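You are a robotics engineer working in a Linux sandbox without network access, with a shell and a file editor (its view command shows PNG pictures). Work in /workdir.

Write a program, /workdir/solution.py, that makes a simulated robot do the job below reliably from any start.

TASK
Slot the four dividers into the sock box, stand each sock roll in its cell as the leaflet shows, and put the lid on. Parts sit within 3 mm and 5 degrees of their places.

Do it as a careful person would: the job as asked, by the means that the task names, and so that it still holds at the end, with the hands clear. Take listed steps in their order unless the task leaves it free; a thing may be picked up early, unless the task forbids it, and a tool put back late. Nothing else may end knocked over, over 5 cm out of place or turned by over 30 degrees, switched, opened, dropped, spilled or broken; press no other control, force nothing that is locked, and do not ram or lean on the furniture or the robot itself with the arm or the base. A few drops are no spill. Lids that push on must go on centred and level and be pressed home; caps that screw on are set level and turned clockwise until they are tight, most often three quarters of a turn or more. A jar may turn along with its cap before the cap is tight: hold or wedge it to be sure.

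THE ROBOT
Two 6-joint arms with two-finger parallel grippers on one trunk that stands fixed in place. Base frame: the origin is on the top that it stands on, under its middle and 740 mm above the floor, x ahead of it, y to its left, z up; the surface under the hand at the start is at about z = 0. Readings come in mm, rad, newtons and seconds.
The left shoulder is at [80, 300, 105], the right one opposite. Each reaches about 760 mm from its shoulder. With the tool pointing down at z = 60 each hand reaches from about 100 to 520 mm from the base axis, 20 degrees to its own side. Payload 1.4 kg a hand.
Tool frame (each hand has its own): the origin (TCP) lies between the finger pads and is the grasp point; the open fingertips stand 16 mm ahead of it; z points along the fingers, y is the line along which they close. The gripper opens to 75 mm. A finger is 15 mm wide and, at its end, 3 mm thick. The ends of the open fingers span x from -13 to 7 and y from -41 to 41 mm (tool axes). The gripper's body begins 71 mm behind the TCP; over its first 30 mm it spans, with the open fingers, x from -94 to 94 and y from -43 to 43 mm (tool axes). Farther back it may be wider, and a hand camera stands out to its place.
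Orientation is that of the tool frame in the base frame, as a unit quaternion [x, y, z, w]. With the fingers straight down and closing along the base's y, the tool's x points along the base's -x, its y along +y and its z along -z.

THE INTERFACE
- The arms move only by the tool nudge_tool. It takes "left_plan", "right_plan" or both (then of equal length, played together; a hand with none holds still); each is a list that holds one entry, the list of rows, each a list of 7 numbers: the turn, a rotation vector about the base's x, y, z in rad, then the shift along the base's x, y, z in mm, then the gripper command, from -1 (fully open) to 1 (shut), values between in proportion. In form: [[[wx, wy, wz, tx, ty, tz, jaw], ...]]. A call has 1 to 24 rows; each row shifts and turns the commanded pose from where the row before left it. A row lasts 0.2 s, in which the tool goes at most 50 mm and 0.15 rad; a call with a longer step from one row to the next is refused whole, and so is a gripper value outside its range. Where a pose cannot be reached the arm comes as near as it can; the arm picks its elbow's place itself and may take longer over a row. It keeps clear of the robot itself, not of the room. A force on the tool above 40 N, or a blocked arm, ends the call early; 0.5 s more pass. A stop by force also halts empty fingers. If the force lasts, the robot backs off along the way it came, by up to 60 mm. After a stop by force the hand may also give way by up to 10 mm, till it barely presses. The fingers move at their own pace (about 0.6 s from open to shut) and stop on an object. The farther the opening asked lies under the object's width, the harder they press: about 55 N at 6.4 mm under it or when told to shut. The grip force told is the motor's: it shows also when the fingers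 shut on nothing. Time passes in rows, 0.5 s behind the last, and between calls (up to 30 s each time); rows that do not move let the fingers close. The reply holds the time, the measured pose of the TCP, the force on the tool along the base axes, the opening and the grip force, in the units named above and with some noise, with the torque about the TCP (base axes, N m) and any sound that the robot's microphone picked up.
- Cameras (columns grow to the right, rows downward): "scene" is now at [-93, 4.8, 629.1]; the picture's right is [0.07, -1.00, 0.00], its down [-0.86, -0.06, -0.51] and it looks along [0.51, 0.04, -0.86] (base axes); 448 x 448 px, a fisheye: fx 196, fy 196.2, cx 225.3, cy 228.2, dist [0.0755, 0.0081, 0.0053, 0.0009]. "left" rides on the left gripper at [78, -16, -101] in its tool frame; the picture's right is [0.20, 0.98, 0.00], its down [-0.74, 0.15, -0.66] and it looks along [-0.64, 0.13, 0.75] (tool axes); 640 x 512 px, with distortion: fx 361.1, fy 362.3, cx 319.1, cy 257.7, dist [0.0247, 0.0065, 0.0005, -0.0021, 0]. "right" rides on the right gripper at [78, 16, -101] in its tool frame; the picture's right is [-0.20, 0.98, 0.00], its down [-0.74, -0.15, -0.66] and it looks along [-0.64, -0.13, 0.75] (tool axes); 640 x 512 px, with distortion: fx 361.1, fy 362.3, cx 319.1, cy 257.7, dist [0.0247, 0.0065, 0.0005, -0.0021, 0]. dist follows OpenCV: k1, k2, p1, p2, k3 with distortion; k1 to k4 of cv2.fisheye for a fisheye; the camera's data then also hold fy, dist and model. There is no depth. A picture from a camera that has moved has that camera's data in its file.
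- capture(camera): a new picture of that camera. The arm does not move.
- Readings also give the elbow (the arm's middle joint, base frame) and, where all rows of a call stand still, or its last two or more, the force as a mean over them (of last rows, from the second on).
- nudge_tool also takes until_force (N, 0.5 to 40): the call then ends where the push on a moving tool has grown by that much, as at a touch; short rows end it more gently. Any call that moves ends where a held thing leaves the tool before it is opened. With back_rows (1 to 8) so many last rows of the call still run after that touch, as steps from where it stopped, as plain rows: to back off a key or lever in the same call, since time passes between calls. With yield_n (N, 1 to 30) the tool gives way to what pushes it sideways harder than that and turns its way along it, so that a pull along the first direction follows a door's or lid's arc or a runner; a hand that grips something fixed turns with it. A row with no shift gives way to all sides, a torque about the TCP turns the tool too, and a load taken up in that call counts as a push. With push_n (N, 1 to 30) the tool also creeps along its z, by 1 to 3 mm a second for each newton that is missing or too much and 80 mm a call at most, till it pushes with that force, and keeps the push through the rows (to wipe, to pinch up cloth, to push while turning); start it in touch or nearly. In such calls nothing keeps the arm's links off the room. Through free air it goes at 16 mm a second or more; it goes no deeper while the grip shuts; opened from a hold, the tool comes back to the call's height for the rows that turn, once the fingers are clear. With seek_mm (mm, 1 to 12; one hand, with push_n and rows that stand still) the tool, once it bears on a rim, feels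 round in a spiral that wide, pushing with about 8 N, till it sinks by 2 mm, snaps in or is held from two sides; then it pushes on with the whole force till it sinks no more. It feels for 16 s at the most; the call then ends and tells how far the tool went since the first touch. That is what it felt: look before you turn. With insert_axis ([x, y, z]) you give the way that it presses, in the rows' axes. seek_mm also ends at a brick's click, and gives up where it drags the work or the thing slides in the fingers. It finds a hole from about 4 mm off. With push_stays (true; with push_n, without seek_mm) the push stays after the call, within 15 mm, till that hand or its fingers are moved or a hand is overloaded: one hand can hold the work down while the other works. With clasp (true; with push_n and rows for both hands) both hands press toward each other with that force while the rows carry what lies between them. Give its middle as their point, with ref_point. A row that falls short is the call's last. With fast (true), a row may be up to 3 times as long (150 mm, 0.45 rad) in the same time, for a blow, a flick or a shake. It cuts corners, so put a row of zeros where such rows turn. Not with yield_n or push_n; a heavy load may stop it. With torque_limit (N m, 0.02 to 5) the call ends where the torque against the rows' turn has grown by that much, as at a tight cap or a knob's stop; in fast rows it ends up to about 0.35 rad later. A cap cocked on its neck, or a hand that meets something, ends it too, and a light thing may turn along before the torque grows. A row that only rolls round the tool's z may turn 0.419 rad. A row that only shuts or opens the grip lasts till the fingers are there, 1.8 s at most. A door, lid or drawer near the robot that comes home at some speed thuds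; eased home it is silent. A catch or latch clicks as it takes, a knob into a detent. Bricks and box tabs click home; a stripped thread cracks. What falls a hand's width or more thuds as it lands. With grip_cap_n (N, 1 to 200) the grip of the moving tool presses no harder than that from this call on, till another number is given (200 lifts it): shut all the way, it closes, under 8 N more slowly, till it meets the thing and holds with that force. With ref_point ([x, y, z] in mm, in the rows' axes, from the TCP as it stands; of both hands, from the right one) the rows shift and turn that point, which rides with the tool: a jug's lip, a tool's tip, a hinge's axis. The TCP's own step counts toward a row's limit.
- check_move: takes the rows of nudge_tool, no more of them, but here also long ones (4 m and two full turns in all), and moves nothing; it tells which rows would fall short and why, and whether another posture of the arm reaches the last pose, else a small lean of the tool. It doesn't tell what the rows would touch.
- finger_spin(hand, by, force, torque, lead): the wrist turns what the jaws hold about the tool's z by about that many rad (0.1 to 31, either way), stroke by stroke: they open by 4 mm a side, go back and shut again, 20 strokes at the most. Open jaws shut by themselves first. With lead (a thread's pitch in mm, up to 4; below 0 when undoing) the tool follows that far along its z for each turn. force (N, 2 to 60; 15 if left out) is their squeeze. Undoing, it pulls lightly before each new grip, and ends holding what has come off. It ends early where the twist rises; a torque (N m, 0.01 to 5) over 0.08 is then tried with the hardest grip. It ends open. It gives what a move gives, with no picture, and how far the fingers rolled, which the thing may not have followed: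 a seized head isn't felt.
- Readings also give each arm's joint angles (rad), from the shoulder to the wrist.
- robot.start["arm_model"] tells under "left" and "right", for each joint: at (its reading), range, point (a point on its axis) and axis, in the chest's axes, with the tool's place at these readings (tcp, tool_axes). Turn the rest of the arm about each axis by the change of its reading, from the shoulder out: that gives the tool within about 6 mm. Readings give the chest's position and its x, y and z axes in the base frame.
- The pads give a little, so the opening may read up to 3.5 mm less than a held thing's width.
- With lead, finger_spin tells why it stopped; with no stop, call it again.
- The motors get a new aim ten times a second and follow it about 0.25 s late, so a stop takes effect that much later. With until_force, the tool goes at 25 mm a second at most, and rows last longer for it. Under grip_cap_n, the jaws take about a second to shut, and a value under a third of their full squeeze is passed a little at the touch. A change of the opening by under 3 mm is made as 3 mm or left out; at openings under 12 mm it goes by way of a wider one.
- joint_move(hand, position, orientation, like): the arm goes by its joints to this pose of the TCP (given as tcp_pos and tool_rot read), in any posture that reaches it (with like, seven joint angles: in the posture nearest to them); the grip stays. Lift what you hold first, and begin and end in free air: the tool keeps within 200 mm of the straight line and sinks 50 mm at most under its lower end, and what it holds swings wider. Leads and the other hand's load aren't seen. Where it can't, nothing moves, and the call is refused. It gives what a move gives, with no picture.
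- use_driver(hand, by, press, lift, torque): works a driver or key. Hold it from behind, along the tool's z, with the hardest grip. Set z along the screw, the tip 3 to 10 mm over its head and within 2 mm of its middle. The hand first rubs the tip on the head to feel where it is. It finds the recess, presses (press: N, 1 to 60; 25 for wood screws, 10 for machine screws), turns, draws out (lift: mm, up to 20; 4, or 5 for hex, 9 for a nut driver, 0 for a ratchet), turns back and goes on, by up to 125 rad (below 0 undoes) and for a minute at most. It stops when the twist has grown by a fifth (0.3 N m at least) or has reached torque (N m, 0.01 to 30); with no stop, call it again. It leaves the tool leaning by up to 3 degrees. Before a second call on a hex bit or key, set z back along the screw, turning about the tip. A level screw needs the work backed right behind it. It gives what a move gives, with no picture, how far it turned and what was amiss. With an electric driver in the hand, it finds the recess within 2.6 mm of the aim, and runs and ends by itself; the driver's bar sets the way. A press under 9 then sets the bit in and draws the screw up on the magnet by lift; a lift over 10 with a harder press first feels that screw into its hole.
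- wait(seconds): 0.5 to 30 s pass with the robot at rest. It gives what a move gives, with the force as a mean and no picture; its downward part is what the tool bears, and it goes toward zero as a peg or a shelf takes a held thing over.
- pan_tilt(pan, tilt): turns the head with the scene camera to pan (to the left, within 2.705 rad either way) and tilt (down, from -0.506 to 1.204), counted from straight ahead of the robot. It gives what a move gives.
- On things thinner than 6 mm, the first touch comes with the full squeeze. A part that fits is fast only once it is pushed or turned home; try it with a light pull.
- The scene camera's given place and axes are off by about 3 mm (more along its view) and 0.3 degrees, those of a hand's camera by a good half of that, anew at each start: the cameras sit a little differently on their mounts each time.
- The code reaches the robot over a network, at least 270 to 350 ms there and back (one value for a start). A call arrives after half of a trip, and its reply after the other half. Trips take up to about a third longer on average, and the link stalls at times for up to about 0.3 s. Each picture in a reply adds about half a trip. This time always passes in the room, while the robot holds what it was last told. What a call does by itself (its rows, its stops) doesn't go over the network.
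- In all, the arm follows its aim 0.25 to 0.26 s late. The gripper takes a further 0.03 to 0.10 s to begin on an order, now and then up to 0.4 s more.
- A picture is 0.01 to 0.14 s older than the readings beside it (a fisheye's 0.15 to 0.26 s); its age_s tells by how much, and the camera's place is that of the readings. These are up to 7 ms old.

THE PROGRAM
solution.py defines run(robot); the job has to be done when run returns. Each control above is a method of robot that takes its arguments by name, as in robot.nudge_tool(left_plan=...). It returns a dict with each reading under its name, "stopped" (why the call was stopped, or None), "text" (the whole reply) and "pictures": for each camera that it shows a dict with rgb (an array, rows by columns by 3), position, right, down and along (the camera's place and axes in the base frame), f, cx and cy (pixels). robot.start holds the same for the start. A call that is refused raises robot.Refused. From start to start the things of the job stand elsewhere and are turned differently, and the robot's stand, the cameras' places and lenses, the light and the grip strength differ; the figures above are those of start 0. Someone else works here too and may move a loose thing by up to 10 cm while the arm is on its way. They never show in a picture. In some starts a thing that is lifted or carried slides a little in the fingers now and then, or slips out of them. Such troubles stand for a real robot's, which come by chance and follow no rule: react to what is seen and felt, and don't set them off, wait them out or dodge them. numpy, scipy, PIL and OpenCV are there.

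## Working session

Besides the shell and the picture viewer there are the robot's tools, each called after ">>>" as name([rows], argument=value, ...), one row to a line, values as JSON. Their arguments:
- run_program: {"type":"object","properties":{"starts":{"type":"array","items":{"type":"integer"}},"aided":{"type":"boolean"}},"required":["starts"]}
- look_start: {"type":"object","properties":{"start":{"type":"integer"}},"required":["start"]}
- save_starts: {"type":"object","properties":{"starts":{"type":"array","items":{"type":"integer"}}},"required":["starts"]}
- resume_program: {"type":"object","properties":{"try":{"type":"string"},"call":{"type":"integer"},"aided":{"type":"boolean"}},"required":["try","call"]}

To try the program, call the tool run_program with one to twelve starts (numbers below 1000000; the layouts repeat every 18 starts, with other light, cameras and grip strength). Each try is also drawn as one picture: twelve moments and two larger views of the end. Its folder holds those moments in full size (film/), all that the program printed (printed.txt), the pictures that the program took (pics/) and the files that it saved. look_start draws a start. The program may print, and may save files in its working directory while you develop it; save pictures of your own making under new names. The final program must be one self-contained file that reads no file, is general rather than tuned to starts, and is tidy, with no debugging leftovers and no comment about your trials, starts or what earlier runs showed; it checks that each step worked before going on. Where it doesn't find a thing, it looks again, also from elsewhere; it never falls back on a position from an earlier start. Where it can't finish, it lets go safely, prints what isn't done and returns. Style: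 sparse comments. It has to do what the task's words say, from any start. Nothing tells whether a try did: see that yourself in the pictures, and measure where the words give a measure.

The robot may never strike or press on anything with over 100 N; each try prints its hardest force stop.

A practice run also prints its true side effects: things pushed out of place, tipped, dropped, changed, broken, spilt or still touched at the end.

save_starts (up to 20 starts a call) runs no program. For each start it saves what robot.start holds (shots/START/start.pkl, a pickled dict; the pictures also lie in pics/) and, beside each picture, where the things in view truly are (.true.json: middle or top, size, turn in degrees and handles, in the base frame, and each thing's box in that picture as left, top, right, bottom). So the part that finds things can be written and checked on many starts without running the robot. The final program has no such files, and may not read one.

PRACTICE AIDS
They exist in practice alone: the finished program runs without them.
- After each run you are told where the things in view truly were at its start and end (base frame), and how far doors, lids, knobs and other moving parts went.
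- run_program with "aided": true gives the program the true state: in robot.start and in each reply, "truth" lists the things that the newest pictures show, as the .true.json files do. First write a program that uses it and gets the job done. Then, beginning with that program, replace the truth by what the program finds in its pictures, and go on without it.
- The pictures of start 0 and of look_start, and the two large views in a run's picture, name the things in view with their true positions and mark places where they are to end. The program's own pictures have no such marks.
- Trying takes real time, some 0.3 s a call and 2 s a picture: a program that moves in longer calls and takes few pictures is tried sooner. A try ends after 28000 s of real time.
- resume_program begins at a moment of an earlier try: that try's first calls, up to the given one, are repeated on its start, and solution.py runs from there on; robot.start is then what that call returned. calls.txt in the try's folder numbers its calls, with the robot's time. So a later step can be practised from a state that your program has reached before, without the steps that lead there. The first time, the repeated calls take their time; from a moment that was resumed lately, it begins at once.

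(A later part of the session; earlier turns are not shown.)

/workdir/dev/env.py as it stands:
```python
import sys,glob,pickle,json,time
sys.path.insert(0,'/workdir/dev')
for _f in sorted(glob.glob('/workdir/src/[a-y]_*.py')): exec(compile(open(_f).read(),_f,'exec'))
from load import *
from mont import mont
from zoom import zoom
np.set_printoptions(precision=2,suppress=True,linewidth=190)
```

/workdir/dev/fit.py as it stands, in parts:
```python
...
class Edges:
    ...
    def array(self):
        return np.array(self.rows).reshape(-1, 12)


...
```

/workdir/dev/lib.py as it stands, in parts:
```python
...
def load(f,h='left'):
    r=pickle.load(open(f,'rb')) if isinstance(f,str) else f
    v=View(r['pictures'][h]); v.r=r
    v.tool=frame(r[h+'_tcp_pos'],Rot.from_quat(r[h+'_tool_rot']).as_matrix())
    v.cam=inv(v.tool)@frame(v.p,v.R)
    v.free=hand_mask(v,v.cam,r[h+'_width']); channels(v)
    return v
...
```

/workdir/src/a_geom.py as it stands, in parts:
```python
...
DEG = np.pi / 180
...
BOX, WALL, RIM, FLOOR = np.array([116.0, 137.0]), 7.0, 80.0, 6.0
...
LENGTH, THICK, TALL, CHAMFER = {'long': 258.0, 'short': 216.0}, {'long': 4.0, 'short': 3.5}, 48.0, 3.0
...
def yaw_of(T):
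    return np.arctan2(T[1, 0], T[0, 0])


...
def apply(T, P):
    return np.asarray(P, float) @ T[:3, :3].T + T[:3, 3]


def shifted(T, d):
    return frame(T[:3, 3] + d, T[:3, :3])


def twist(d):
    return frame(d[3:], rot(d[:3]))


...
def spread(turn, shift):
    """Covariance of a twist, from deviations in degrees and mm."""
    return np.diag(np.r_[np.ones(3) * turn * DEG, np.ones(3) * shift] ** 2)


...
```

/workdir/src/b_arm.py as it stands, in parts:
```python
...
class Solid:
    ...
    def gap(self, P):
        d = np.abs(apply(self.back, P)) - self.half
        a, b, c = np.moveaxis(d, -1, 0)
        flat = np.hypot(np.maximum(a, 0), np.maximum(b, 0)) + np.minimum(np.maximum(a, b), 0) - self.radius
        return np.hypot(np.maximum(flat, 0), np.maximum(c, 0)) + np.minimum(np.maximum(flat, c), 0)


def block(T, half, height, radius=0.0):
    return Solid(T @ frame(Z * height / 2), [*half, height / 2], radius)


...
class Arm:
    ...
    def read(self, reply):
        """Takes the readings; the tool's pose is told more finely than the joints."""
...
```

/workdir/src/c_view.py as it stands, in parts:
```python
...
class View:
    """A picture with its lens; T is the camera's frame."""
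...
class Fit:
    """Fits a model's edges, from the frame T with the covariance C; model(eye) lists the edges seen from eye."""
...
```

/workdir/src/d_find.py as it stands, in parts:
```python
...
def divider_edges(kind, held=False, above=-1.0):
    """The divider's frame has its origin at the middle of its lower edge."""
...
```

```bash
cd /workdir && sed -n 358,372p src/f_job.py; grep -n "^[A-Z_, ]* = " src/a_geom.py; cat > dev/t93.py <<'E'
exec(open('/workdir/dev/env.py').read())
def mkv(d):
    v=View.__new__(View); v.__dict__.update(d); return v
cases=[(a,[mkv(d) for d in vs],b) for a,vs,b in pickle.load(open('/tmp/land.pkl','rb'))]
def run(f):
    for (d,n,kind,name,T,box),(near,far),(true,tb) in cases:
        t0=time.process_time()
        fits=f(name,T,box,near,far); want=np.array(true['centre'])+np.r_[(box[:3,3]-tb)[:2],0]
        if not fits: print(d,n,name,'none'); continue
        h,B=fits[0]; o=[(h2,apply(T2,Z*24)-want) for h2,T2 in fits if np.linalg.norm((T2-B)[:3,3])>6]
        print(d,n,name,h,'err',apply(B,Z*24)-want,'yaw %.1f tilt %.1f'%((yaw_of(B)/DEG-true['yaw']+90)%180-90,np.arccos(min(B[2,2],1))/DEG),'true z',true['centre'][2],'| next',o[:1],len(fits)-len(o),'cpu %.1f'%(time.process_time()-t0))
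def v1(name,T,box,near,far):
    rng=np.random.default_rng(0); model=divider_edges(name,True); fits=[]
    for z in [0,FLOOR,30,FLOOR+TALL,RIM]*10:
        guess=shifted(T,Z*z)@twist(rng.normal(0,[0,0,0.07,7,7,0]))
        first=Fit(near,model,guess,spread([0.7,1.5,3],[7,7,0.7]))
        first=Fit(near,model,first.T,spread([0.3,0.7,1],[3,3,0.4]),10)
        second=Fit(far,model,first.T,first.C+spread([0.3,0.3,0.5],[2,2,0.5]),12)
        if min(first.share,second.share)>0.6: fits.append((first.hits+second.hits,second.T))
    return sorted(fits,key=lambda f:-f[0])
run(globals()[sys.argv[1]])
E
python3 dev/t93.py v1
```

```text
    def show_end(self, arm, q):
        """Swings the held divider from these joint angles till the camera sees its end against the bare table."""
        options = q + np.outer(sorted(np.arange(-90, 91, 5) * DEG, key=abs), np.eye(6)[0])
        T, end = arm.chain(options)[0], X * np.sign(arm.hold[0, 0]) * (arm.held.half - 10)
        eye, ends = (T @ arm.mount)[:, :3, 3], [(T @ arm.hold @ frame(end + Z * z))[:, :3, 3] for z in (0, TALL)]
        behind = np.array([eye + (P - eye) * (eye[:, 2:] - z) / (eye - P)[:, 2:] for P in ends for z in (5, 40, 75)])
        clear = np.min([solid.gap(behind).min(0) for solid in self.solids(arm) + [block(self.box, BOX, RIM), post(self.rack, 110, 20)]], 0)
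        good = (arm.kin.margin(options) > 0.02) & (arm.gaps(options, self.solids(arm))[:, 0] > 12)
        self.travel(arm, options[np.where(good, np.minimum(clear, 12) + self.vary(len(good)), -99).argmax()])

    def slot(self, arm, end):
        """Brings the held divider in askew, turns it into line and lowers it; it is kept in hand if it sticks."""
        def tool(height, turn=frame()):
            return levelled(end, height) @ turn @ inv(arm.hold)

11:DEG = np.pi / 180
12:X, Y, Z = np.eye(3)
13:DOWN = np.diag([-1.0, 1.0, -1.0])
16:BOX, WALL, RIM, FLOOR = np.array([116.0, 137.0]), 7.0, 80.0, 6.0
17:PITCH = np.array([74.0, 88.0])
18:LENGTH, THICK, TALL, CHAMFER = {'long': 258.0, 'short': 216.0}, {'long': 4.0, 'short': 3.5}, 48.0, 3.0
19:ROLL_R, ROLL_H, SPIRAL = 24.0, 64.0, 8.4
20:LID_BAR, LID_TOP, LID_PLUG, KNOB_R, KNOB_TOP = 19.0, 11.0, 5.0, 14.0, 35.0
21:SHEET, SHEET_LEAN, PANEL = np.array([420.0, 297.0]), 28.5 * DEG, np.array([0, -151.3, 64.5])
44:    T = np.eye(4)
85:    A = np.kron(np.eye(2), T[:3, :3])
110:    JOINTS = [0, 1, 3, 4, 5, 6]
124:        T = np.tile(np.eye(4), (len(d), 1, 1))
132:            T = T @ step
140:        T, P, A = (a[0] for a in self.chain(q))
150:        T, _, A = self.chain(q)
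153:            T, P, A = self.chain(q)
157:            J = np.concatenate([A, np.cross(A, T[:, None, :3, 3] - P) / 200], 2)
125 57 long 459 err [ 0.1  -3.67  0.46] yaw -1.3 tilt 1.4 true z 30.0 | next [(np.int64(456), array([ 0.67,  4.74, -0.  ]))] 1 cpu 19.8
125 78 long 457 err [ 4.88  1.95 -5.25] yaw -1.1 tilt 1.9 true z 30.0 | next [(np.int64(450), array([-0.73, -9.38,  1.57]))] 10 cpu 20.7
125 178 long 464 err [0.11 1.04 0.65] yaw 0.1 tilt 0.9 true z 30.0 | next [(np.int64(457), array([ 4.18,  7.35, -5.68]))] 9 cpu 17.4
126 54 long 491 err [0.27 7.9  0.38] yaw -0.4 tilt 0.5 true z 30.0 | next [(np.int64(491), array([ 6.69,  1.36, -5.26]))] 8 cpu 16.1
126 150 long 384 err [ 4.77  6.21 -6.64] yaw 0.0 tilt 3.1 true z 30.0 | next [(np.int64(382), array([ 2.25,  4.84, -0.9 ]))] 6 cpu 17.3
127 56 long 512 err [ 6.68  3.64 -4.27] yaw -0.2 tilt 1.2 true z 30.0 | next [(np.int64(504), array([-0.09, -0.65,  0.58]))] 10 cpu 16.6
127 152 long 457 err [ 0.29 -0.77  0.28] yaw 0.3 tilt 0.5 true z 30.0 | next [(np.int64(444), array([ 2.6 ,  5.87, -4.57]))] 6 cpu 16.3
127 251 short 372 err [-0.97  0.72  2.29] yaw -0.0 tilt 1.0 true z 30.0 | next [(np.int64(357), array([ 0.43, -2.49, -3.74]))] 10 cpu 17.6
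128 55 long 467 err [ 0.63 -2.    0.23] yaw 0.4 tilt 0.5 true z 30.0 | next [(np.int64(459), array([ 3.65,  4.27, -5.47]))] 10 cpu 17.1
128 156 long 478 err [-0.1  -2.77  0.99] yaw 0.4 tilt 0.5 true z 30.0 | next [(np.int64(459), array([ 3.31,  2.76, -4.39]))] 10 cpu 16.1
128 250 short 402 err [-0.23  0.43  0.4 ] yaw -0.2 tilt 2.4 true z 53.0 | next [(np.int64(371), array([ 1.43, 14.09, 22.9 ]))] 10 cpu 17.5
128 337 short 380 err [ 2.08  5.88 -5.38] yaw 0.6 tilt 0.9 true z 30.0 | next [(np.int64(369), array([-2.5 , -0.73,  1.32]))] 10 cpu 13.2
130 44 long 437 err [ 3.13  0.98 -0.36] yaw -0.2 tilt 1.0 true z 24.0 | next [(np.int64(420), array([-2.67, -2.78,  5.46]))] 10 cpu 15.2
130 76 long 423 err [ 5.37 -0.79 -5.46] yaw -0.1 tilt 0.6 true z 30.0 | next [(np.int64(411), array([-1.26, -0.28,  1.32]))] 9 cpu 15.2
130 178 long 454 err [ 6.79 -1.32 -7.42] yaw 0.0 tilt 5.0 true z 30.0 | next [(np.int64(431), array([  7.12, -15.8 ,  -8.14]))] 12 cpu 15.0
```

```bash
cd /workdir && grep -n -A28 "^TRACE 253" runs/042_start127/log.txt | cut -c1-230; grep -n TROUBLE runs/042_start127/log.txt | cut -c1-220; sed -n 372,384p src/f_job.py
```

```text
201:TRACE 253 short divider from [325.   36.8   0. ] 0 to [322.6  37.9  32.7] yaw -0.1 tilt 0.9 true [([194.0, 390.0, 32.0], -90.0, 0), ([325.0, 36.0, 30.0], 180.0, 2)] cpu 6.6
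202-     choose left short divider [322.5  38.3   8.7] cost 35 [-74.8   0.   38.6] (yaw -0 lean 10) (yaw 0 lean 10) t 0.1
203-     glide 257 grasp:1228 z 77.4 left [-0.  -0.1  0.3  0.4 -0.7  1.4] F [-0.8  1.8  2.3]
204-     settle grasp:1229 calls 3 from [-0.  -0.1  0.3  0.4 -0.7  1.4] to [-0.3  0.1  0.2  0.8  0.1  1.1] F [ 1.5 -2.5  2.8]
205-     settle grasp:1231 calls 3 from [ 0.2 -0.1 -0.  -0.5 -0.4  0.5] to [-0.1  0.  -0.  -0.   0.2  0.3] F [ 1.9 -2.5 -0.8]
206-     glide 267 slot:1350/lift:1257 z 53.1 left [ 0.3 -0.3  0.  -0.9  0.3 -1.5] F [ 0.4 -2.2 -3.2]
207-     glide 268 slot:1350/lift:1257 z 58.1 left [-0.2 -0.2  0.  -0.4  0.4  1.2] F [ 4.8 -6.5  0.3]
208-     glide 269 slot:1350/lift:1257 z 63.1 left [-0.  -0.2 -0.   0.8 -1.   0.3] F [-0.8 -1.5 -4.6]
209-     glide 270 slot:1350/lift:1257 z 68.1 left [-0.  -0.2  0.2  0.6 -1.1 -0.9] F [ 0.  -1.3 -3.7]
210-     glide 271 slot:1350/lift:1257 z 73.1 left [ 0.  -0.2  0.3 -0.4 -1.3 -0.2] F [ 1.9 -2.2 -2. ]
211-     glide 272 slot:1350/lift:1257 z 78.1 left [-0.  -0.1  0.1 -0.9 -1.3  1.2] F [ 2.8 -4.3 -0.2]
212-     glide 273 slot:1350/lift:1257 z 83.1 left [ 0.1 -0.3 -0.  -1.3 -1.8 -0.9] F [-0.6  1.5 -3.2]
213-     glide 274 slot:1350/lift:1257 z 88.1 left [ 0.3 -0.3  0.4 -1.5 -0.3  0.3] F [-1.8  4.8 -2.7]
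214-     glide 275 slot:1350/lift:1257 z 93.1 left [ 0.2 -0.1  0.4 -1.  -1.2  0.3] F [-0.2 -0.6 -3.6]
215-     glide 276 slot:1350/lift:1257 z 98.1 left [ 0.4 -0.3  0.4 -1.1 -1.9 -1.7] F [-1.7  2.5 -3.3]
216-     glide 277 slot:1350/lift:1257 z 103.1 left [ 0.3 -0.2  0.1 -0.8 -0.8  1. ] F [ 2.5 -2.4  0.5]
217-     glide 278 slot:1350/lift:1258 z 109.4 left [-0.3 -0.6  0.2 -1.8  1.3 -0.2] F [ 2.6 -4.7  2.5]
218-     glide 279 slot:1350/lift:1259 z 123.9 left [ 0.3 -0.3  0.  -1.1 -1.5  0.8] F [-1.2  0.5 -2.6]
219-SEARCH slot:1352 left [0.9 0.1 1.6 1.2 1.6 0.6] [2.4 0.1 1.6 1.2 1.6 0.6] vias 3 cpu 22.0
220-283 left  slot:1353                      box -- hits   0 share 0.00 strain  0.0 moved [-0.4  0.1 -0.2] tcp [-168.4   85.1  126.6] w 3.1 rolls 5
221-     fit slot:1353: hits 29 share 0.97 strain 1.1 d [-0.2  0.4 -0.1  0.3 -0.3  1.1] sd [0.2 0.6 0.2 0.8 0.4 2.6]
222-SEARCH slot:1355 left [2.4 0.1 1.6 1.2 1.6 0.6] [0.9 0.1 1.6 1.2 1.6 0.6] vias None cpu 26.4
223-TROUBLE 283 Trouble('no free way for the left arm') attempt:1584/assemble:1548/slot:1355/travel:1027/travel:449/search:475
224-     glide 285 recover:1570/lift:1259 z 141.7 left [ 0.3 -0.5 -0.3  0.3  1.8 -0.4] F [ 4.3  3.  -4. ]
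225-SEARCH  left [2.4 0.2 1.5 1.3 1.6 0.6] [-2.2  0.2  1.3  0.9  1.6  0. ] vias None cpu 32.3
226-TROUBLE 286 Trouble('no free way for the left arm') attempt:1583/survey:1033/park:1023/travel:449/search:475
227-     glide 288 recover:1570/lift:1259 z 156.6 left [ 0.4 -0.5  0.   0.8 -0.1 -0.1] F [ 3.9  4.2 -3.7]
228-     glide 289 recover:1573/carry:1277/lift:1259 z 171.7 left [ 0.3 -0.3 -0.1  1.   1.1 -0.2] F [ 4.3  4.7 -4.9]
229-SEARCH recover:1573/carry:1278 left [2.4 0.2 1.3 1.5 1.6 0.6] [-0.2 -0.4  2.1  1.4  1.7  1.4] vias 3 cpu 4.6
36:TROUBLE 46 Trouble('forced drop') attempt:1584/assemble:1548/slot:1369/sink:389/glide:382/follow:370
112:TROUBLE 143 Trouble('forced drop') attempt:1584/assemble:1548/slot:1361/sink:389/glide:382/follow:370
198:TROUBLE 241 Trouble('forced drop') attempt:1584/assemble:1548/slot:1369/sink:389/glide:382/follow:370
223:TROUBLE 283 Trouble('no free way for the left arm') attempt:1584/assemble:1548/slot:1355/travel:1027/travel:449/search:475
226:TROUBLE 286 Trouble('no free way for the left arm') attempt:1583/survey:1033/park:1023/travel:449/search:475
231:TROUBLE 293 Trouble('left arm stopped: stopped in row 9 (left hand): the force on the tool passed its limit at 45 N (the readings are from after the stop); the commanded pose is now the measured one') attempt:1582/re
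233:TROUBLE 297 Trouble('left arm stopped: stopped in row 10 (left hand): the force on the tool passed its limit at 45 N (the readings are from after the stop); the commanded pose is now the measured one') attempt:1582/r
235:TROUBLE 301 Trouble('left arm stopped: stopped in row 10 (left hand): the force on the tool passed its limit at 46 N (the readings are from after the stop); the commanded pose is now the measured one') attempt:1582/r

        part, slide = arm.held, spread([0.3, 2, 0.25], [3, 1.5, 2.5])
        mouth, edges = 55 if part.name == 'long' else 31, divider_edges(part.name, True)
        self.lift(arm, 86)
        askew = self.askew(arm, end)
        self.show_end(arm, arm.solve([tool(96, askew)])[0])
        arm.hold = self.in_hand(arm, edges, slide)
        arm.centre(apply(arm.hold, inv(arm.hold)[:3, 3] * [1, 0, 1])[1])
        self.travel(arm, arm.solve([tool(96, askew)])[0])
        hold = self.in_hand(arm, edges, slide, True)
        part.slid = not part.slid and np.linalg.norm(untwist(inv(arm.hold) @ hold)[:3]) > 2.4 * DEG
        if part.slid:
            arm.hold = hold
```

```bash
cd /workdir && cat src/b_arm.py
```

```text
# ---------------------------------------------------------------- arms

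LINK = 45.0


class Solid:
    """A block about the frame T, widened by a radius."""

    def __init__(self, T, half, radius=0.0):
        self.T, self.back, self.half, self.radius = T, inv(T), np.array(half, float), radius

    def hull(self):
        P = grid(*[[-1, 0, 1]] * 3) * self.half
        return apply(self.T, (P[:, None] + ring(self.radius, 0, 8)).reshape(-1, 3))

    def gap(self, P):
        d = np.abs(apply(self.back, P)) - self.half
        a, b, c = np.moveaxis(d, -1, 0)
        flat = np.hypot(np.maximum(a, 0), np.maximum(b, 0)) + np.minimum(np.maximum(a, b), 0) - self.radius
        return np.hypot(np.maximum(flat, 0), np.maximum(c, 0)) + np.minimum(np.maximum(flat, c), 0)


def block(T, half, height, radius=0.0):
    return Solid(T @ frame(Z * height / 2), [*half, height / 2], radius)


def post(p, radius, height):
    return block(frame([p[0], p[1], 0]), [0, 0], height, radius)


MAST = [Solid(frame([-83, 0, 305], rot(-Y * 0.32)), [17, 15, 270]), block(frame(), [36, 36], 70), post([0, 0], 52, 40)]
KEEP_OFF = [Solid(frame([-68, 0, 305], rot(-Y * 0.32)), [0, 0, 285], 32), block(frame([-4, 0, 0]), [41, 41], 80), post([-4, 0], 34, 112), post([0, 0], 57, 52)]


def link_points(P):
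    """Points along the links, from the wrist to the shoulder."""
    return np.stack([P[:, 5], P[:, 4]] + [P[:, j] + s * (P[:, j - 1] - P[:, j]) for j in (3, 2) for s in np.arange(5) / 5] + [P[:, 1]], 1)


def hand_hulls(width):
    """Convex parts of the hand that its camera sees, in the tool frame."""
    tip = [[9, 0, 17], [9, 3, 17], [-5, 0, 17], [-5, 3, 17]]
    knee = [[9, 0, -13], [9, 8, -13], [-26, 0, -10], [-26, 8, -13]]
    root = [[10, 28, -52], [10, 28, -72], [10, 0, -72], [-62, 0, -62], [-62, 28, -62]]
    parts = [(np.array(P) + [0, width / 2, 0]) * [1, s, 1] for s in (1, -1) for P in (tip + knee, knee + root)]
    return parts + [grid([-60, 10], np.array([-38, 28]) + width / 2, [-63, -75]), grid([-90, 8], [-46, 46], [-70, -85])]


def hand_balls(width, side):
    """Rows of x, y, z and radius that fill the hand, in the tool frame."""
    finger = np.array([[6.5, 1.5, 14.5, 1.5], [-2.5, 1.5, 14.5, 1.5], [5.5, 2.5, 2, 2.5], [-11, 2.5, 2, 2.5], [4, 3.8, -12, 3.8],
                       [-9, 3.8, -12, 3.8], [-22, 3.8, -12, 3.8], [1, 7, -26, 7], [-15, 7, -26, 7], [-30, 7, -28, 7],
                       [-2, 12, -45, 12], [-22, 12, -45, 12], [-42, 12, -48, 12], [-4, 14, -62, 14], [-48, 14, -62, 14]])
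    finger[:, 1] += width / 2
    body = np.r_[np.c_[grid([-78, -52, -26, 0], [-30, 0, 30], [-86]), np.full(12, 17)], np.c_[grid([-90], [-40, 40], [-76, -96]), np.full(4, 6)]]
    return np.r_[finger, finger * [1, -1, 1, 1], body, [[78, -16 * side, -101, 22], [45, -10 * side, -112, 16]]]


class Arm:
    # How far off may be: the joints' zeros, the tool's frame, the arm's foot, and each joint by its play.
    ERRORS = np.r_[np.array([0.5, 0.2, 0.5, 2, 2, 2, 0.3, 0.3, 0.3]) * DEG, 2, 2, 2, np.array([0.3, 1, 0.1]) * DEG, 7, 7, 2,
                   np.array([0.13, 0.13, 0.08, 0.16, 0.2, 0.1]) * DEG]
    SAG = 0.0019 * DEG  # of the shoulder, for each mm that the wrist stands out

    def __init__(self, robot, name, chest):
        self.robot, self.name, self.side = robot, name, 1 if name == 'left' else -1
        self.kin = Kinematics(robot.start['arm_model'][name], chest)
        self.read(robot.start)
        self.aim, self.sent, self.opening, self.adrift, self.calibrated = self.q, self.kin.pose(self.q), 75.0, False, False
        self.held, self.hold = None, None  # the thing in the fingers, and its frame in the tool's
        self.stand = [post(self.kin.base, 61, 120), block(frame(self.kin.base - Y * 50 * self.side), [45, 61], 48)]
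        self.barred = []  # joint angles that the robot would not go to
        self.lag = np.array([[-2, -2, -4, -6, -7, -9], [2, 4, 2, 8, 7, 9]]) / 1000
        self.mount = inv(self.told) @ View(robot.start['pictures'][name]).T
        self.bias, self.doubt, self.seen_at = np.zeros(24), np.diag(self.ERRORS ** 2), self.q
        self.raised = self.kin.solve([tool_at(self.kin.base + [r, 0, z], 0, lean * DEG) for r, z, lean in
                                      ((270, 195, 15), (350, 215, 28), (200, 190, 10), (300, 260, 40), (430, 230, 40))])

    def read(self, reply):
        """Takes the readings; the tool's pose is told more finely than the joints."""
        name = self.name
        q = np.array(reply[name + '_joint angles'])[Kinematics.JOINTS]
        self.told = frame(reply[name + '_tcp_pos'], Rot.from_quat(reply[name + '_tool_rot']).as_matrix())
        weight = np.array([1000, 1000, 1000, 8, 8, 8])
        J = self.kin.jacobian(q) * weight[:, None]
        self.q = q + np.linalg.solve(J.T @ J + 800 ** 2 * np.eye(6), J.T @ (weight * untwist(inv(self.kin.pose(q)) @ self.told)))
        self.reply, self.width, self.force = reply, reply[name + '_width'], np.array(reply[name + '_wrist_force'])

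    def offset(self, q):
        wrist = self.kin.chain(np.nan_to_num(q))[1][:, 5] - self.kin.base
        return self.bias[:6] + self.bias[18:] + np.outer(self.SAG * np.hypot(wrist[:, 0], wrist[:, 1]), np.eye(6)[1])

    def foot(self):
        return frame(self.kin.base) @ twist(self.bias[12:18]) @ frame(-self.kin.base)

    def chain(self, q):
        """True tool frames and joint points, as far as the camera has shown them."""
        T, P, _ = self.kin.chain(q + self.offset(q))
        return self.foot() @ T @ twist(self.bias[6:12]), apply(self.foot(), P)

    def pose(self, q=None):
        return self.chain(self.q if q is None else q)[0][0]

    def solve(self, goals):
        q = self.kin.solve(inv(self.foot()) @ np.asarray(goals) @ inv(twist(self.bias[6:12])))
        return q - self.offset(q - self.offset(q))

    def effect(self):
        """Twist of the camera for each error."""
        J = self.kin.jacobian(self.q)
        return adjoint(inv(self.mount)) @ np.c_[J, np.eye(6), adjoint(inv(self.pose()) @ frame(self.kin.base)), J]

    def camera(self):
        """The camera's frame and its covariance; the joints' play is known only near where it was last seen."""
        keep = np.r_[np.ones(18), np.full(6, np.exp(-np.linalg.norm(self.q - self.seen_at) / 0.5 - 0.05))]
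        self.bias, self.seen_at = self.bias * keep, self.q
        self.doubt = self.doubt * np.outer(keep, keep) + np.diag((1 - keep ** 2) * self.ERRORS ** 2)
        return self.pose() @ self.mount, self.effect() @ self.doubt @ self.effect().T

    def learn(self, error, C):
        """Takes in by what twist the camera was seen to be off."""
        H = self.effect()
        gain = self.doubt @ H.T @ np.linalg.inv(H @ self.doubt @ H.T + C)
        self.bias = self.bias + gain @ error
        self.doubt = self.doubt - gain @ H @ self.doubt

    def forget(self, T, C):
        """Allows for the frame T, which the arm goes by, to be off by the covariance C."""
        A = adjoint(shifted(T, -self.kin.base))
        self.doubt[12:18, 12:18] += A @ C @ A.T
        self.calibrated = False

    def centre(self, y):
        """Moves the tool's frame sideways to where the pads were seen to meet."""
        self.bias[10] += y
        self.mount, self.hold = shifted(self.mount, -Y * y), shifted(self.hold, -Y * y)

    def gaps(self, q, solids, width=None):
        """For rows of joint angles: the least gap of arm and load to the robot or the solids, and the height of hand and load."""
        def parts(T, P):
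            return np.einsum('nij,kj->nki', T[:, :3, :3], balls[:, :3]) + T[:, None, :3, 3], link_points(P)

        def least(solids, hand, links, pad=0.0):
            points, radii = np.concatenate([hand, links], 1), np.r_[balls[:, 3] + pad, np.full(links.shape[1], LINK)]
            return [(solid.gap(points) - radii).min(1) for solid in solids]

        q, balls = np.nan_to_num(q), hand_balls(self.opening if width is None else width, self.side)
        if self.held:
            balls = np.r_[balls, np.c_[apply(self.hold, self.held.balls[:, :3]), self.held.balls[:, 3]]]
        hand, links = parts(*self.kin.chain(q)[:2])  # the robot keeps clear of itself by its readings
        own = np.linalg.norm(hand[:, :, None] - links[:, None, -6:], axis=3).min(2) - LINK - 3
        gaps = [(own - balls[:, 3]).min(1)] + least(self.stand, hand, links[:, :0]) + least(KEEP_OFF, hand, links)
        gaps += [150 * (np.linalg.norm(q - at, axis=1) - 0.15) for at in self.barred]
        hand, links = parts(*self.chain(q))
        gaps += [links[..., 2].min(1) - LINK] + least(solids, hand, links, 0.1 * np.maximum(-40 - balls[:, 2], 0))
        return np.c_[np.min(gaps, 0), (hand[..., 2] - balls[:, 3]).min(1)]

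    def body(self):
        """The arm as solids."""
        T, P = self.chain(self.q)
        links = [Solid(frame(p), [0, 0, LINK], LINK) for p in link_points(P)[0]]
        return links + self.stand + [Solid(T[0] @ frame([0, 0, -55]), [100, 60, 75])]

    def send(self, aims):
        """Plays a row for each of the aimed joint angles. The robot rounds rows, so what is cut off goes into the next."""
        rows = []
        for T in self.kin.chain(aims)[0]:
            turn, shift = rotvec(T[:3, :3] @ self.sent[:3, :3].T).round(4), (T - self.sent)[:3, 3].round(1)
            self.sent = frame(self.sent[:3, 3] + shift, rot(turn) @ self.sent[:3, :3])
            rows.append([*turn.tolist(), *shift.tolist(), float(1 - self.opening / 37.5)])
        self.aim = aims[-1]
        for i in range(0, len(rows), 24):
            self.read(self.robot.nudge_tool(**{self.name + '_plan': [rows[i:i + 24]]}))
            if short := 'out of reach' in self.reply['text']:
                self.barred.append(aims[min(np.linalg.norm(aims - self.q, axis=1).argmin() + 1, len(aims) - 1)])
            if self.reply['stopped'] or short:
                self.aim, self.sent, self.adrift = self.q, self.kin.pose(self.q), True
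                raise Trouble(f"{self.name} arm stopped: {self.reply['stopped'] or 'out of reach'}")
            if self.dropped():
                raise Trouble(f'the {self.held} has left the fingers')

    def dropped(self):
        return self.held and self.width < self.held.width / 2 - 0.5

    def steps(self, a, b, pace):
        """Joint angles from a to b, so close that the tool goes about pace mm from one to the next."""
        T = self.kin.chain(np.linspace(a, b, 9))[0]
        way = np.linalg.norm(np.diff(T[:, :3, 3], axis=0), axis=1).max()
        turn = np.linalg.norm(rotvec(T[1:, :3, :3] @ T[:-1, :3, :3].transpose(0, 2, 1)), axis=1).max()
        return np.linspace(a, b, 1 + max(1, int(np.ceil(8 * max(way, 310 * turn) / pace))))[1:]

    def follow(self, path, pace=40.0, learn=0.2):
        """Follows joint angles, aiming past each by what friction holds the joint back."""
        aims, at, way = [self.aim], self.q, np.zeros(6)
        for q in path:
            go = np.abs(q - at) > 0.0007
            way = np.where(go, np.sign(q - at), way)
            aims += list(self.steps(aims[-1], np.where(go, q - np.where(way > 0, *self.lag), aims[-1]), pace))
            at = np.where(go, q, at)
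        ease = [aims[-1] + (aims[-2] - aims[-1]) * s for s in (0.4, 0.1, 0, 0)]
        self.send(aims[1:-1] + ease)
        miss = np.clip(self.q - self.aim - np.where(way > 0, *self.lag), -0.006, 0.006) * (way != 0)
        self.lag += learn * miss * np.array([np.where(way > 0, 1, 0.3), np.where(way > 0, 0.3, 1)])

    def glide(self, goal, pace=15.0, learn=0.2):
        """Goes straight to a pose."""
        T = self.pose()
        d = untwist(inv(T) @ goal)
        n = int(max(np.linalg.norm(d[3:]), 310 * np.linalg.norm(d[:3])) / pace * 1.1) + 1
        path = self.solve([T @ twist(d * (k + 1) / n) for k in range(n)])
        if self.kin.margin(path).min() < -0.01:
            raise Trouble(f'{self.name} arm cannot reach')
        self.follow(path, min(2 * pace + 6, 42), learn)

    def sink(self, goal, heights, give, learn=0.0):
        """Goes down to a pose by steps, till something holds it back by more than give; returns the height that is left."""
        left = heights[0]
        for height in heights:
            height = max(height, left - give - 1.5)
            self.glide(shifted(goal, Z * height), 3, learn)
            left = (self.pose() - goal)[2, 3]
            if left > height + give or self.force[2] > 25:
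                break
        return left

    def settle(self, goal, point=(0, 0, 0), near=0.7, turn=0.006, tries=5):
        """Creeps to a pose; the big joints make up, at the point, for steps that are too fine for the wrist."""
        for _ in range(tries):
            e = untwist(inv(self.pose()) @ goal)
            off = e[3:] + np.cross(e[:3], point)
            if np.linalg.norm(off) < near and np.linalg.norm(e[:3]) < turn:
                break
            J = self.kin.jacobian(self.q)
            dq = np.linalg.solve(J, e)
            dq[3:] *= np.abs(dq[3:]) > 0.6 * turn
            J = J[3:] + np.cross(J[:3].T, point).T
            dq[:3] = np.linalg.solve(J[:, :3], off - J[:, 3:] @ dq[3:])
            self.follow([self.q + np.clip(dq, -0.1, 0.1)], 8, 0.4)

    def way_up(self, T, height, back=0.0):
        """Joint angles that rise from a pose; they tip the tool and draw it in no more than the reach asks for."""
        radial = (T[:3, 3] - self.kin.base) * [1, 1, 0]
        out, behind, draw = unit(radial), unit(np.cross(Z, T[:3, 1])), np.clip(0.75 * (np.linalg.norm(radial) - 250), -75, 150)
        for tip in sorted(np.arange(-21, 31, 3) * DEG, key=abs):
            q = self.solve([frame(T[:3, 3] + Z * height * s + (behind * back - out * tip * draw) * s ** 2,
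                                  rot(np.cross(out, Z) * tip * s ** 2) @ T[:3, :3]) for s in np.linspace(0, 1, 7)])
            if self.kin.margin(q).min() > 0.02:
                return q
        raise Trouble(f'{self.name} arm cannot reach')

    def rise(self, height=95.0):
        """Goes up till hand and load are that high."""
        missing = height - self.gaps([self.q], [])[0, 1]
        if missing > 3:
            self.follow(self.way_up(self.pose(), missing)[1:], 20)

    def travel(self, goal, solids):
        """Goes to joint angles above the rolls, by way of raised poses or a random search where the straight way is blocked."""
        start, known = self.q, {}
        ends = self.gaps([start, goal], solids) - 2

        def free(a, b, gain=45):
            if (key := (a.tobytes(), b.tobytes(), gain)) not in known:
                q = self.steps(a, b, 10)
                need = np.minimum(*(end + np.outer(np.linalg.norm(q - at, axis=1), [gain, 45]) for end, at in zip(ends, (start, goal))))
                known[key] = (self.gaps(q, solids) >= np.minimum(need, [15, 15 + ROLL_H])).all()
            return known[key]

        def vias(raised, *ends):
            return [np.r_[a[0], raised[1:5], b[5]] for a, b in ends]

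        middle, ways = (start + goal) / 2, [[]]
        for q in self.raised:
            ways += [vias(q, (a, a)) for a in (middle, start, goal)]
            ways += [vias(q, (start, start), (goal, goal)), vias(q, (start, start), (start, goal), (goal, goal)),
                     vias(q, (start, start), (goal, start), (goal, goal)), vias(q, (start, start), (start, 0 * q), (goal, 0 * q), (goal, goal))]
            ways += [vias(q, (start, start)) + vias(p, (goal, goal)) for p in self.raised]
        ways = sorted(([start, *way, goal] for way in ways), key=lambda way: np.linalg.norm(np.diff(way, axis=0), axis=1).sum())
        way = next((way[1:] for way in ways if all(free(a, b) for a, b in zip(way, way[1:]))), None)
        self.follow(way or self.search(start, goal, lambda a, b: free(a, b, 8)))
        if self.adrift:
            with suppress(self.robot.Refused):
                self.read(self.robot.joint_move(hand=self.name, position=self.sent[:3, 3].tolist(), like=self.reply[self.name + '_joint angles'],
                                                orientation=Rot.from_matrix(self.sent[:3, :3]).as_quat().tolist()))
                self.adrift = False

    def search(self, start, goal, free):
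        """A way between joint angles: trees of free steps grow from both ends till they meet."""
        def nearest(tree, q):
            return min(tree, key=lambda way: np.linalg.norm(way[-1] - q))

        trees, rng = ([[start]], [[goal]]), np.random.default_rng(0)
        for k in range(3000):
            target = np.clip(rng.normal((start + goal) / 2, np.abs(start - goal) / 2 + 0.4), self.kin.low + [0.1, 0.1, 0.4, 0.1, 0.1, 0.1], self.kin.high - 0.1)
            way = nearest(trees[k % 2], target)
            q = way[-1] + unit(target - way[-1]) * min(0.35, np.linalg.norm(target - way[-1]))
            if self.pose(q)[2, 2] < -0.6 and free(way[-1], q):
                trees[k % 2].append(way + [q])
                other = nearest(trees[1 - k % 2], q)
                if free(q, other[-1]):
                    way, short = (way + [q] + other[::-1])[::-1 if k % 2 else 1], []
                    while len(way) > 1:
                        way = way[next((i for i in range(len(way) - 1, 1, -1) if free(way[0], way[i])), 1):]
                        short.append(way[0])
                    return short
        raise Trouble(f'no free way for the {self.name} arm')

    def grip(self, opening):
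        """The fingers shake the arm toward its aim, so the aim is first brought to where it stands."""
        self.send([self.q - self.lag.mean(0)] * 2)
        self.opening = opening
        self.send([self.aim] * 3)

    def look(self, picture, table):
        view = View(picture, table)
        view.T, view.C = self.camera()
        for P in hand_hulls(self.width):
            view.hide(apply(inv(self.mount), P), 6)
        return view

    def fix(self, view, model, T):
        """Corrects the arm's pose and the view's by a thing that stands at T."""
        A = adjoint(inv(view.T) @ T)
        back = np.linalg.inv(A)
        fit = Fit(view, model, T, back @ view.C @ back.T + spread(0.15, 0.7), 50 if view.C[2, 2] > DEG ** 2 / 4 else 25)
        if fit.hits >= 25 and fit.share > 0.55 and fit.strain < 45:
            C = np.linalg.inv(fit.H + np.linalg.inv(spread(30, 300)))
            self.learn(-A @ C @ fit.pull, A @ (C + spread(0.05, 0.2)) @ A.T)
            view.T, view.C = self.pose() @ self.mount, self.effect() @ self.doubt @ self.effect().T
            fit.good = True
        return fit
```

```bash
cd /workdir && cat >> dev/t93.py <<'E'
E
sed -i '$d' dev/t93.py; cat >> dev/t93.py <<'E'
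def v2(name,T,box,near,far):
    rng=np.random.default_rng(0); model=divider_edges(name,True); fits=[]
    low=FLOOR if block(box,BOX,RIM).gap(T[:3,3]+Z)<0 else 0
    for z in [0,30,FLOOR+TALL,RIM]*10:
        guess=shifted(T,Z*max(z,low))@twist(rng.normal(0,[0,0,0.07,7,7,0]))
        first=Fit(near,model,guess,spread([0.3,0.5,3],[7,7,0.5]))
        first=Fit(near,model,first.T,first.C*16,10)
        second=Fit(far,model,first.T,first.C+spread([0.1,0.1,0.5],[2,2,0.3]),12)
        if min(first.share,second.share)>0.6: fits.append((first.hits+second.hits,second.T))
    return sorted(fits,key=lambda f:-f[0])
def v3(name,T,box,near,far):
    rng=np.random.default_rng(0); model=divider_edges(name,True); fits=[]
    low=FLOOR if block(box,BOX,RIM).gap(T[:3,3]+Z)<0 else 0
    C=spread([0.3,0.5,3],[7,7,0.5])
    for z in [0,30,FLOOR+TALL,RIM]*10:
        guess=shifted(T,Z*max(z,low))@twist(rng.normal(0,[0,0,0.07,7,7,0]))
        first=Fit(near,model,guess,C)
        second=Fit(far,model,first.T,C/4,20)
        first=Fit(near,model,second.T,C/9,10)
        if min(first.share,second.share)>0.6: fits.append((first.hits+second.hits,second.T))
    return sorted(fits,key=lambda f:-f[0])
run(globals()[sys.argv[1]])
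E
python3 dev/t93.py v2 > /tmp/v2.txt & python3 dev/t93.py v3; wait; cat /tmp/v2.txt
```

```text
125 57 long 461 err [ 0.96 -2.49 -0.21] yaw 0.2 tilt 0.2 true z 30.0 | next [(np.int64(457), array([ 0.84,  4.79, -0.14]))] 4 cpu 14.0
125 78 long 427 err [ 0.37 -9.6   0.37] yaw 0.0 tilt 0.3 true z 30.0 | next [(np.int64(423), array([0.55, 2.35, 0.11]))] 4 cpu 16.6
125 178 long 460 err [0.17 0.92 0.41] yaw 0.3 tilt 0.5 true z 30.0 | next [(np.int64(416), array([ 4.  , 24.99, -0.03]))] 9 cpu 16.0
126 54 long 495 err [ 0.8  -3.12 -0.13] yaw -0.6 tilt 0.3 true z 30.0 | next [(np.int64(492), array([ 0.82,  8.76, -0.08]))] 2 cpu 16.7
126 150 long 371 err [ 0.27 -2.93 -0.43] yaw -0.3 tilt 0.4 true z 30.0 | next [] 10 cpu 17.1
127 56 long 505 err [ 0.87 -1.26 -0.09] yaw 0.1 tilt 0.4 true z 30.0 | next [(np.int64(491), array([ 0.89,  4.95, -0.15]))] 3 cpu 16.0
127 152 long 454 err [ 0.54 -0.85 -0.02] yaw 0.4 tilt 0.3 true z 30.0 | next [(np.int64(422), array([  4.66, -15.59,  -0.09]))] 6 cpu 16.7
127 251 short 363 err [0.5  0.18 1.32] yaw -0.1 tilt 0.9 true z 30.0 | next [] 10 cpu 14.7
128 55 long 464 err [ 0.43 -0.87  0.1 ] yaw 0.1 tilt 0.3 true z 30.0 | next [(np.int64(450), array([-1.42,  6.29,  0.  ]))] 3 cpu 16.4
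128 156 long 467 err [ 0.47 -2.76  0.19] yaw 0.1 tilt 0.2 true z 30.0 | next [(np.int64(330), array([48.58,  3.62, 24.41]))] 10 cpu 16.7
128 250 short 391 err [-0.24  0.93  1.41] yaw -0.8 tilt 1.4 true z 53.0 | next [] 10 cpu 14.1
128 337 short 362 err [ 0.34  0.63 -0.03] yaw 0.1 tilt 0.4 true z 30.0 | next [] 10 cpu 14.5
130 44 long 443 err [ 3.09  0.98 -0.49] yaw -0.3 tilt 0.6 true z 24.0 | next [(np.int64(336), array([-31.27, -25.73,  30.26]))] 10 cpu 16.6
130 76 long 388 err [ 0.61 -0.79  0.28] yaw -0.1 tilt 0.4 true z 30.0 | next [(np.int64(380), array([-18.97,  -2.12,  23.71]))] 8 cpu 17.4
130 178 long 421 err [0.41 1.13 0.4 ] yaw -0.4 tilt 0.7 true z 30.0 | next [] 10 cpu 16.1
125 57 long 459 err [ 1.09  4.83 -0.37] yaw 0.2 tilt 0.3 true z 30.0 | next [(np.int64(428), array([-5.3 , 13.65,  4.91]))] 9 cpu 14.1
125 78 long 433 err [ 1.05 -9.76 -0.29] yaw 0.7 tilt 0.5 true z 30.0 | next [(np.int64(419), array([-2.03,  2.68,  3.26]))] 3 cpu 16.7
125 178 long 459 err [0.12 1.04 0.61] yaw 0.1 tilt 0.8 true z 30.0 | next [(np.int64(415), array([ 4.97, 24.65, -2.06]))] 9 cpu 15.6
126 54 long 498 err [-0.36 -3.51  0.87] yaw -0.8 tilt 0.7 true z 30.0 | next [(np.int64(488), array([0.25, 7.39, 0.4 ]))] 1 cpu 17.1
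126 150 long 375 err [ 0.4  -2.4  -0.82] yaw -0.3 tilt 0.4 true z 30.0 | next [(np.int64(371), array([0.1 , 5.28, 0.02]))] 4 cpu 16.7
127 56 long 511 err [ 3.78  4.07 -2.2 ] yaw 0.6 tilt 0.2 true z 30.0 | next [(np.int64(506), array([-0.81, -0.5 ,  1.09]))] 7 cpu 16.7
127 152 long 453 err [-2.71  0.11  3.49] yaw 0.1 tilt 1.4 true z 30.0 | next [(np.int64(431), array([-2.63,  9.89,  0.25]))] 3 cpu 16.3
127 251 short 370 err [-1.11  0.85  2.59] yaw -0.1 tilt 0.7 true z 30.0 | next [] 10 cpu 14.9
128 55 long 464 err [ 0.05 -2.24  1.02] yaw 0.2 tilt 0.6 true z 30.0 | next [(np.int64(457), array([ 1.84,  3.86, -3.12]))] 3 cpu 16.2
128 156 long 479 err [-0.48 -2.81  1.68] yaw 0.7 tilt 1.0 true z 30.0 | next [(np.int64(448), array([ 59.55, -11.61,  15.82]))] 10 cpu 16.4
128 250 short 407 err [-0.23  0.32  0.42] yaw -0.3 tilt 2.0 true z 53.0 | next [(np.int64(326), array([ 1.32, 12.63, 19.65]))] 10 cpu 13.9
128 337 short 395 err [-0.99 -2.27  2.94] yaw 0.7 tilt 1.2 true z 30.0 | next [] 10 cpu 14.0
130 44 long 444 err [ 3.89  1.44 -1.06] yaw -0.0 tilt 0.9 true z 24.0 | next [(np.int64(328), array([-30.91, -26.25,  30.12]))] 10 cpu 16.7
130 76 long 442 err [ 1.64 -0.67 -0.4 ] yaw 0.4 tilt 1.4 true z 30.0 | next [(np.int64(389), array([-19.28,  -2.4 ,  24.35]))] 10 cpu 17.4
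130 178 long 433 err [ 3.84  0.98 -0.15] yaw -0.6 tilt 7.9 true z 30.0 | next [] 10 cpu 16.3
```

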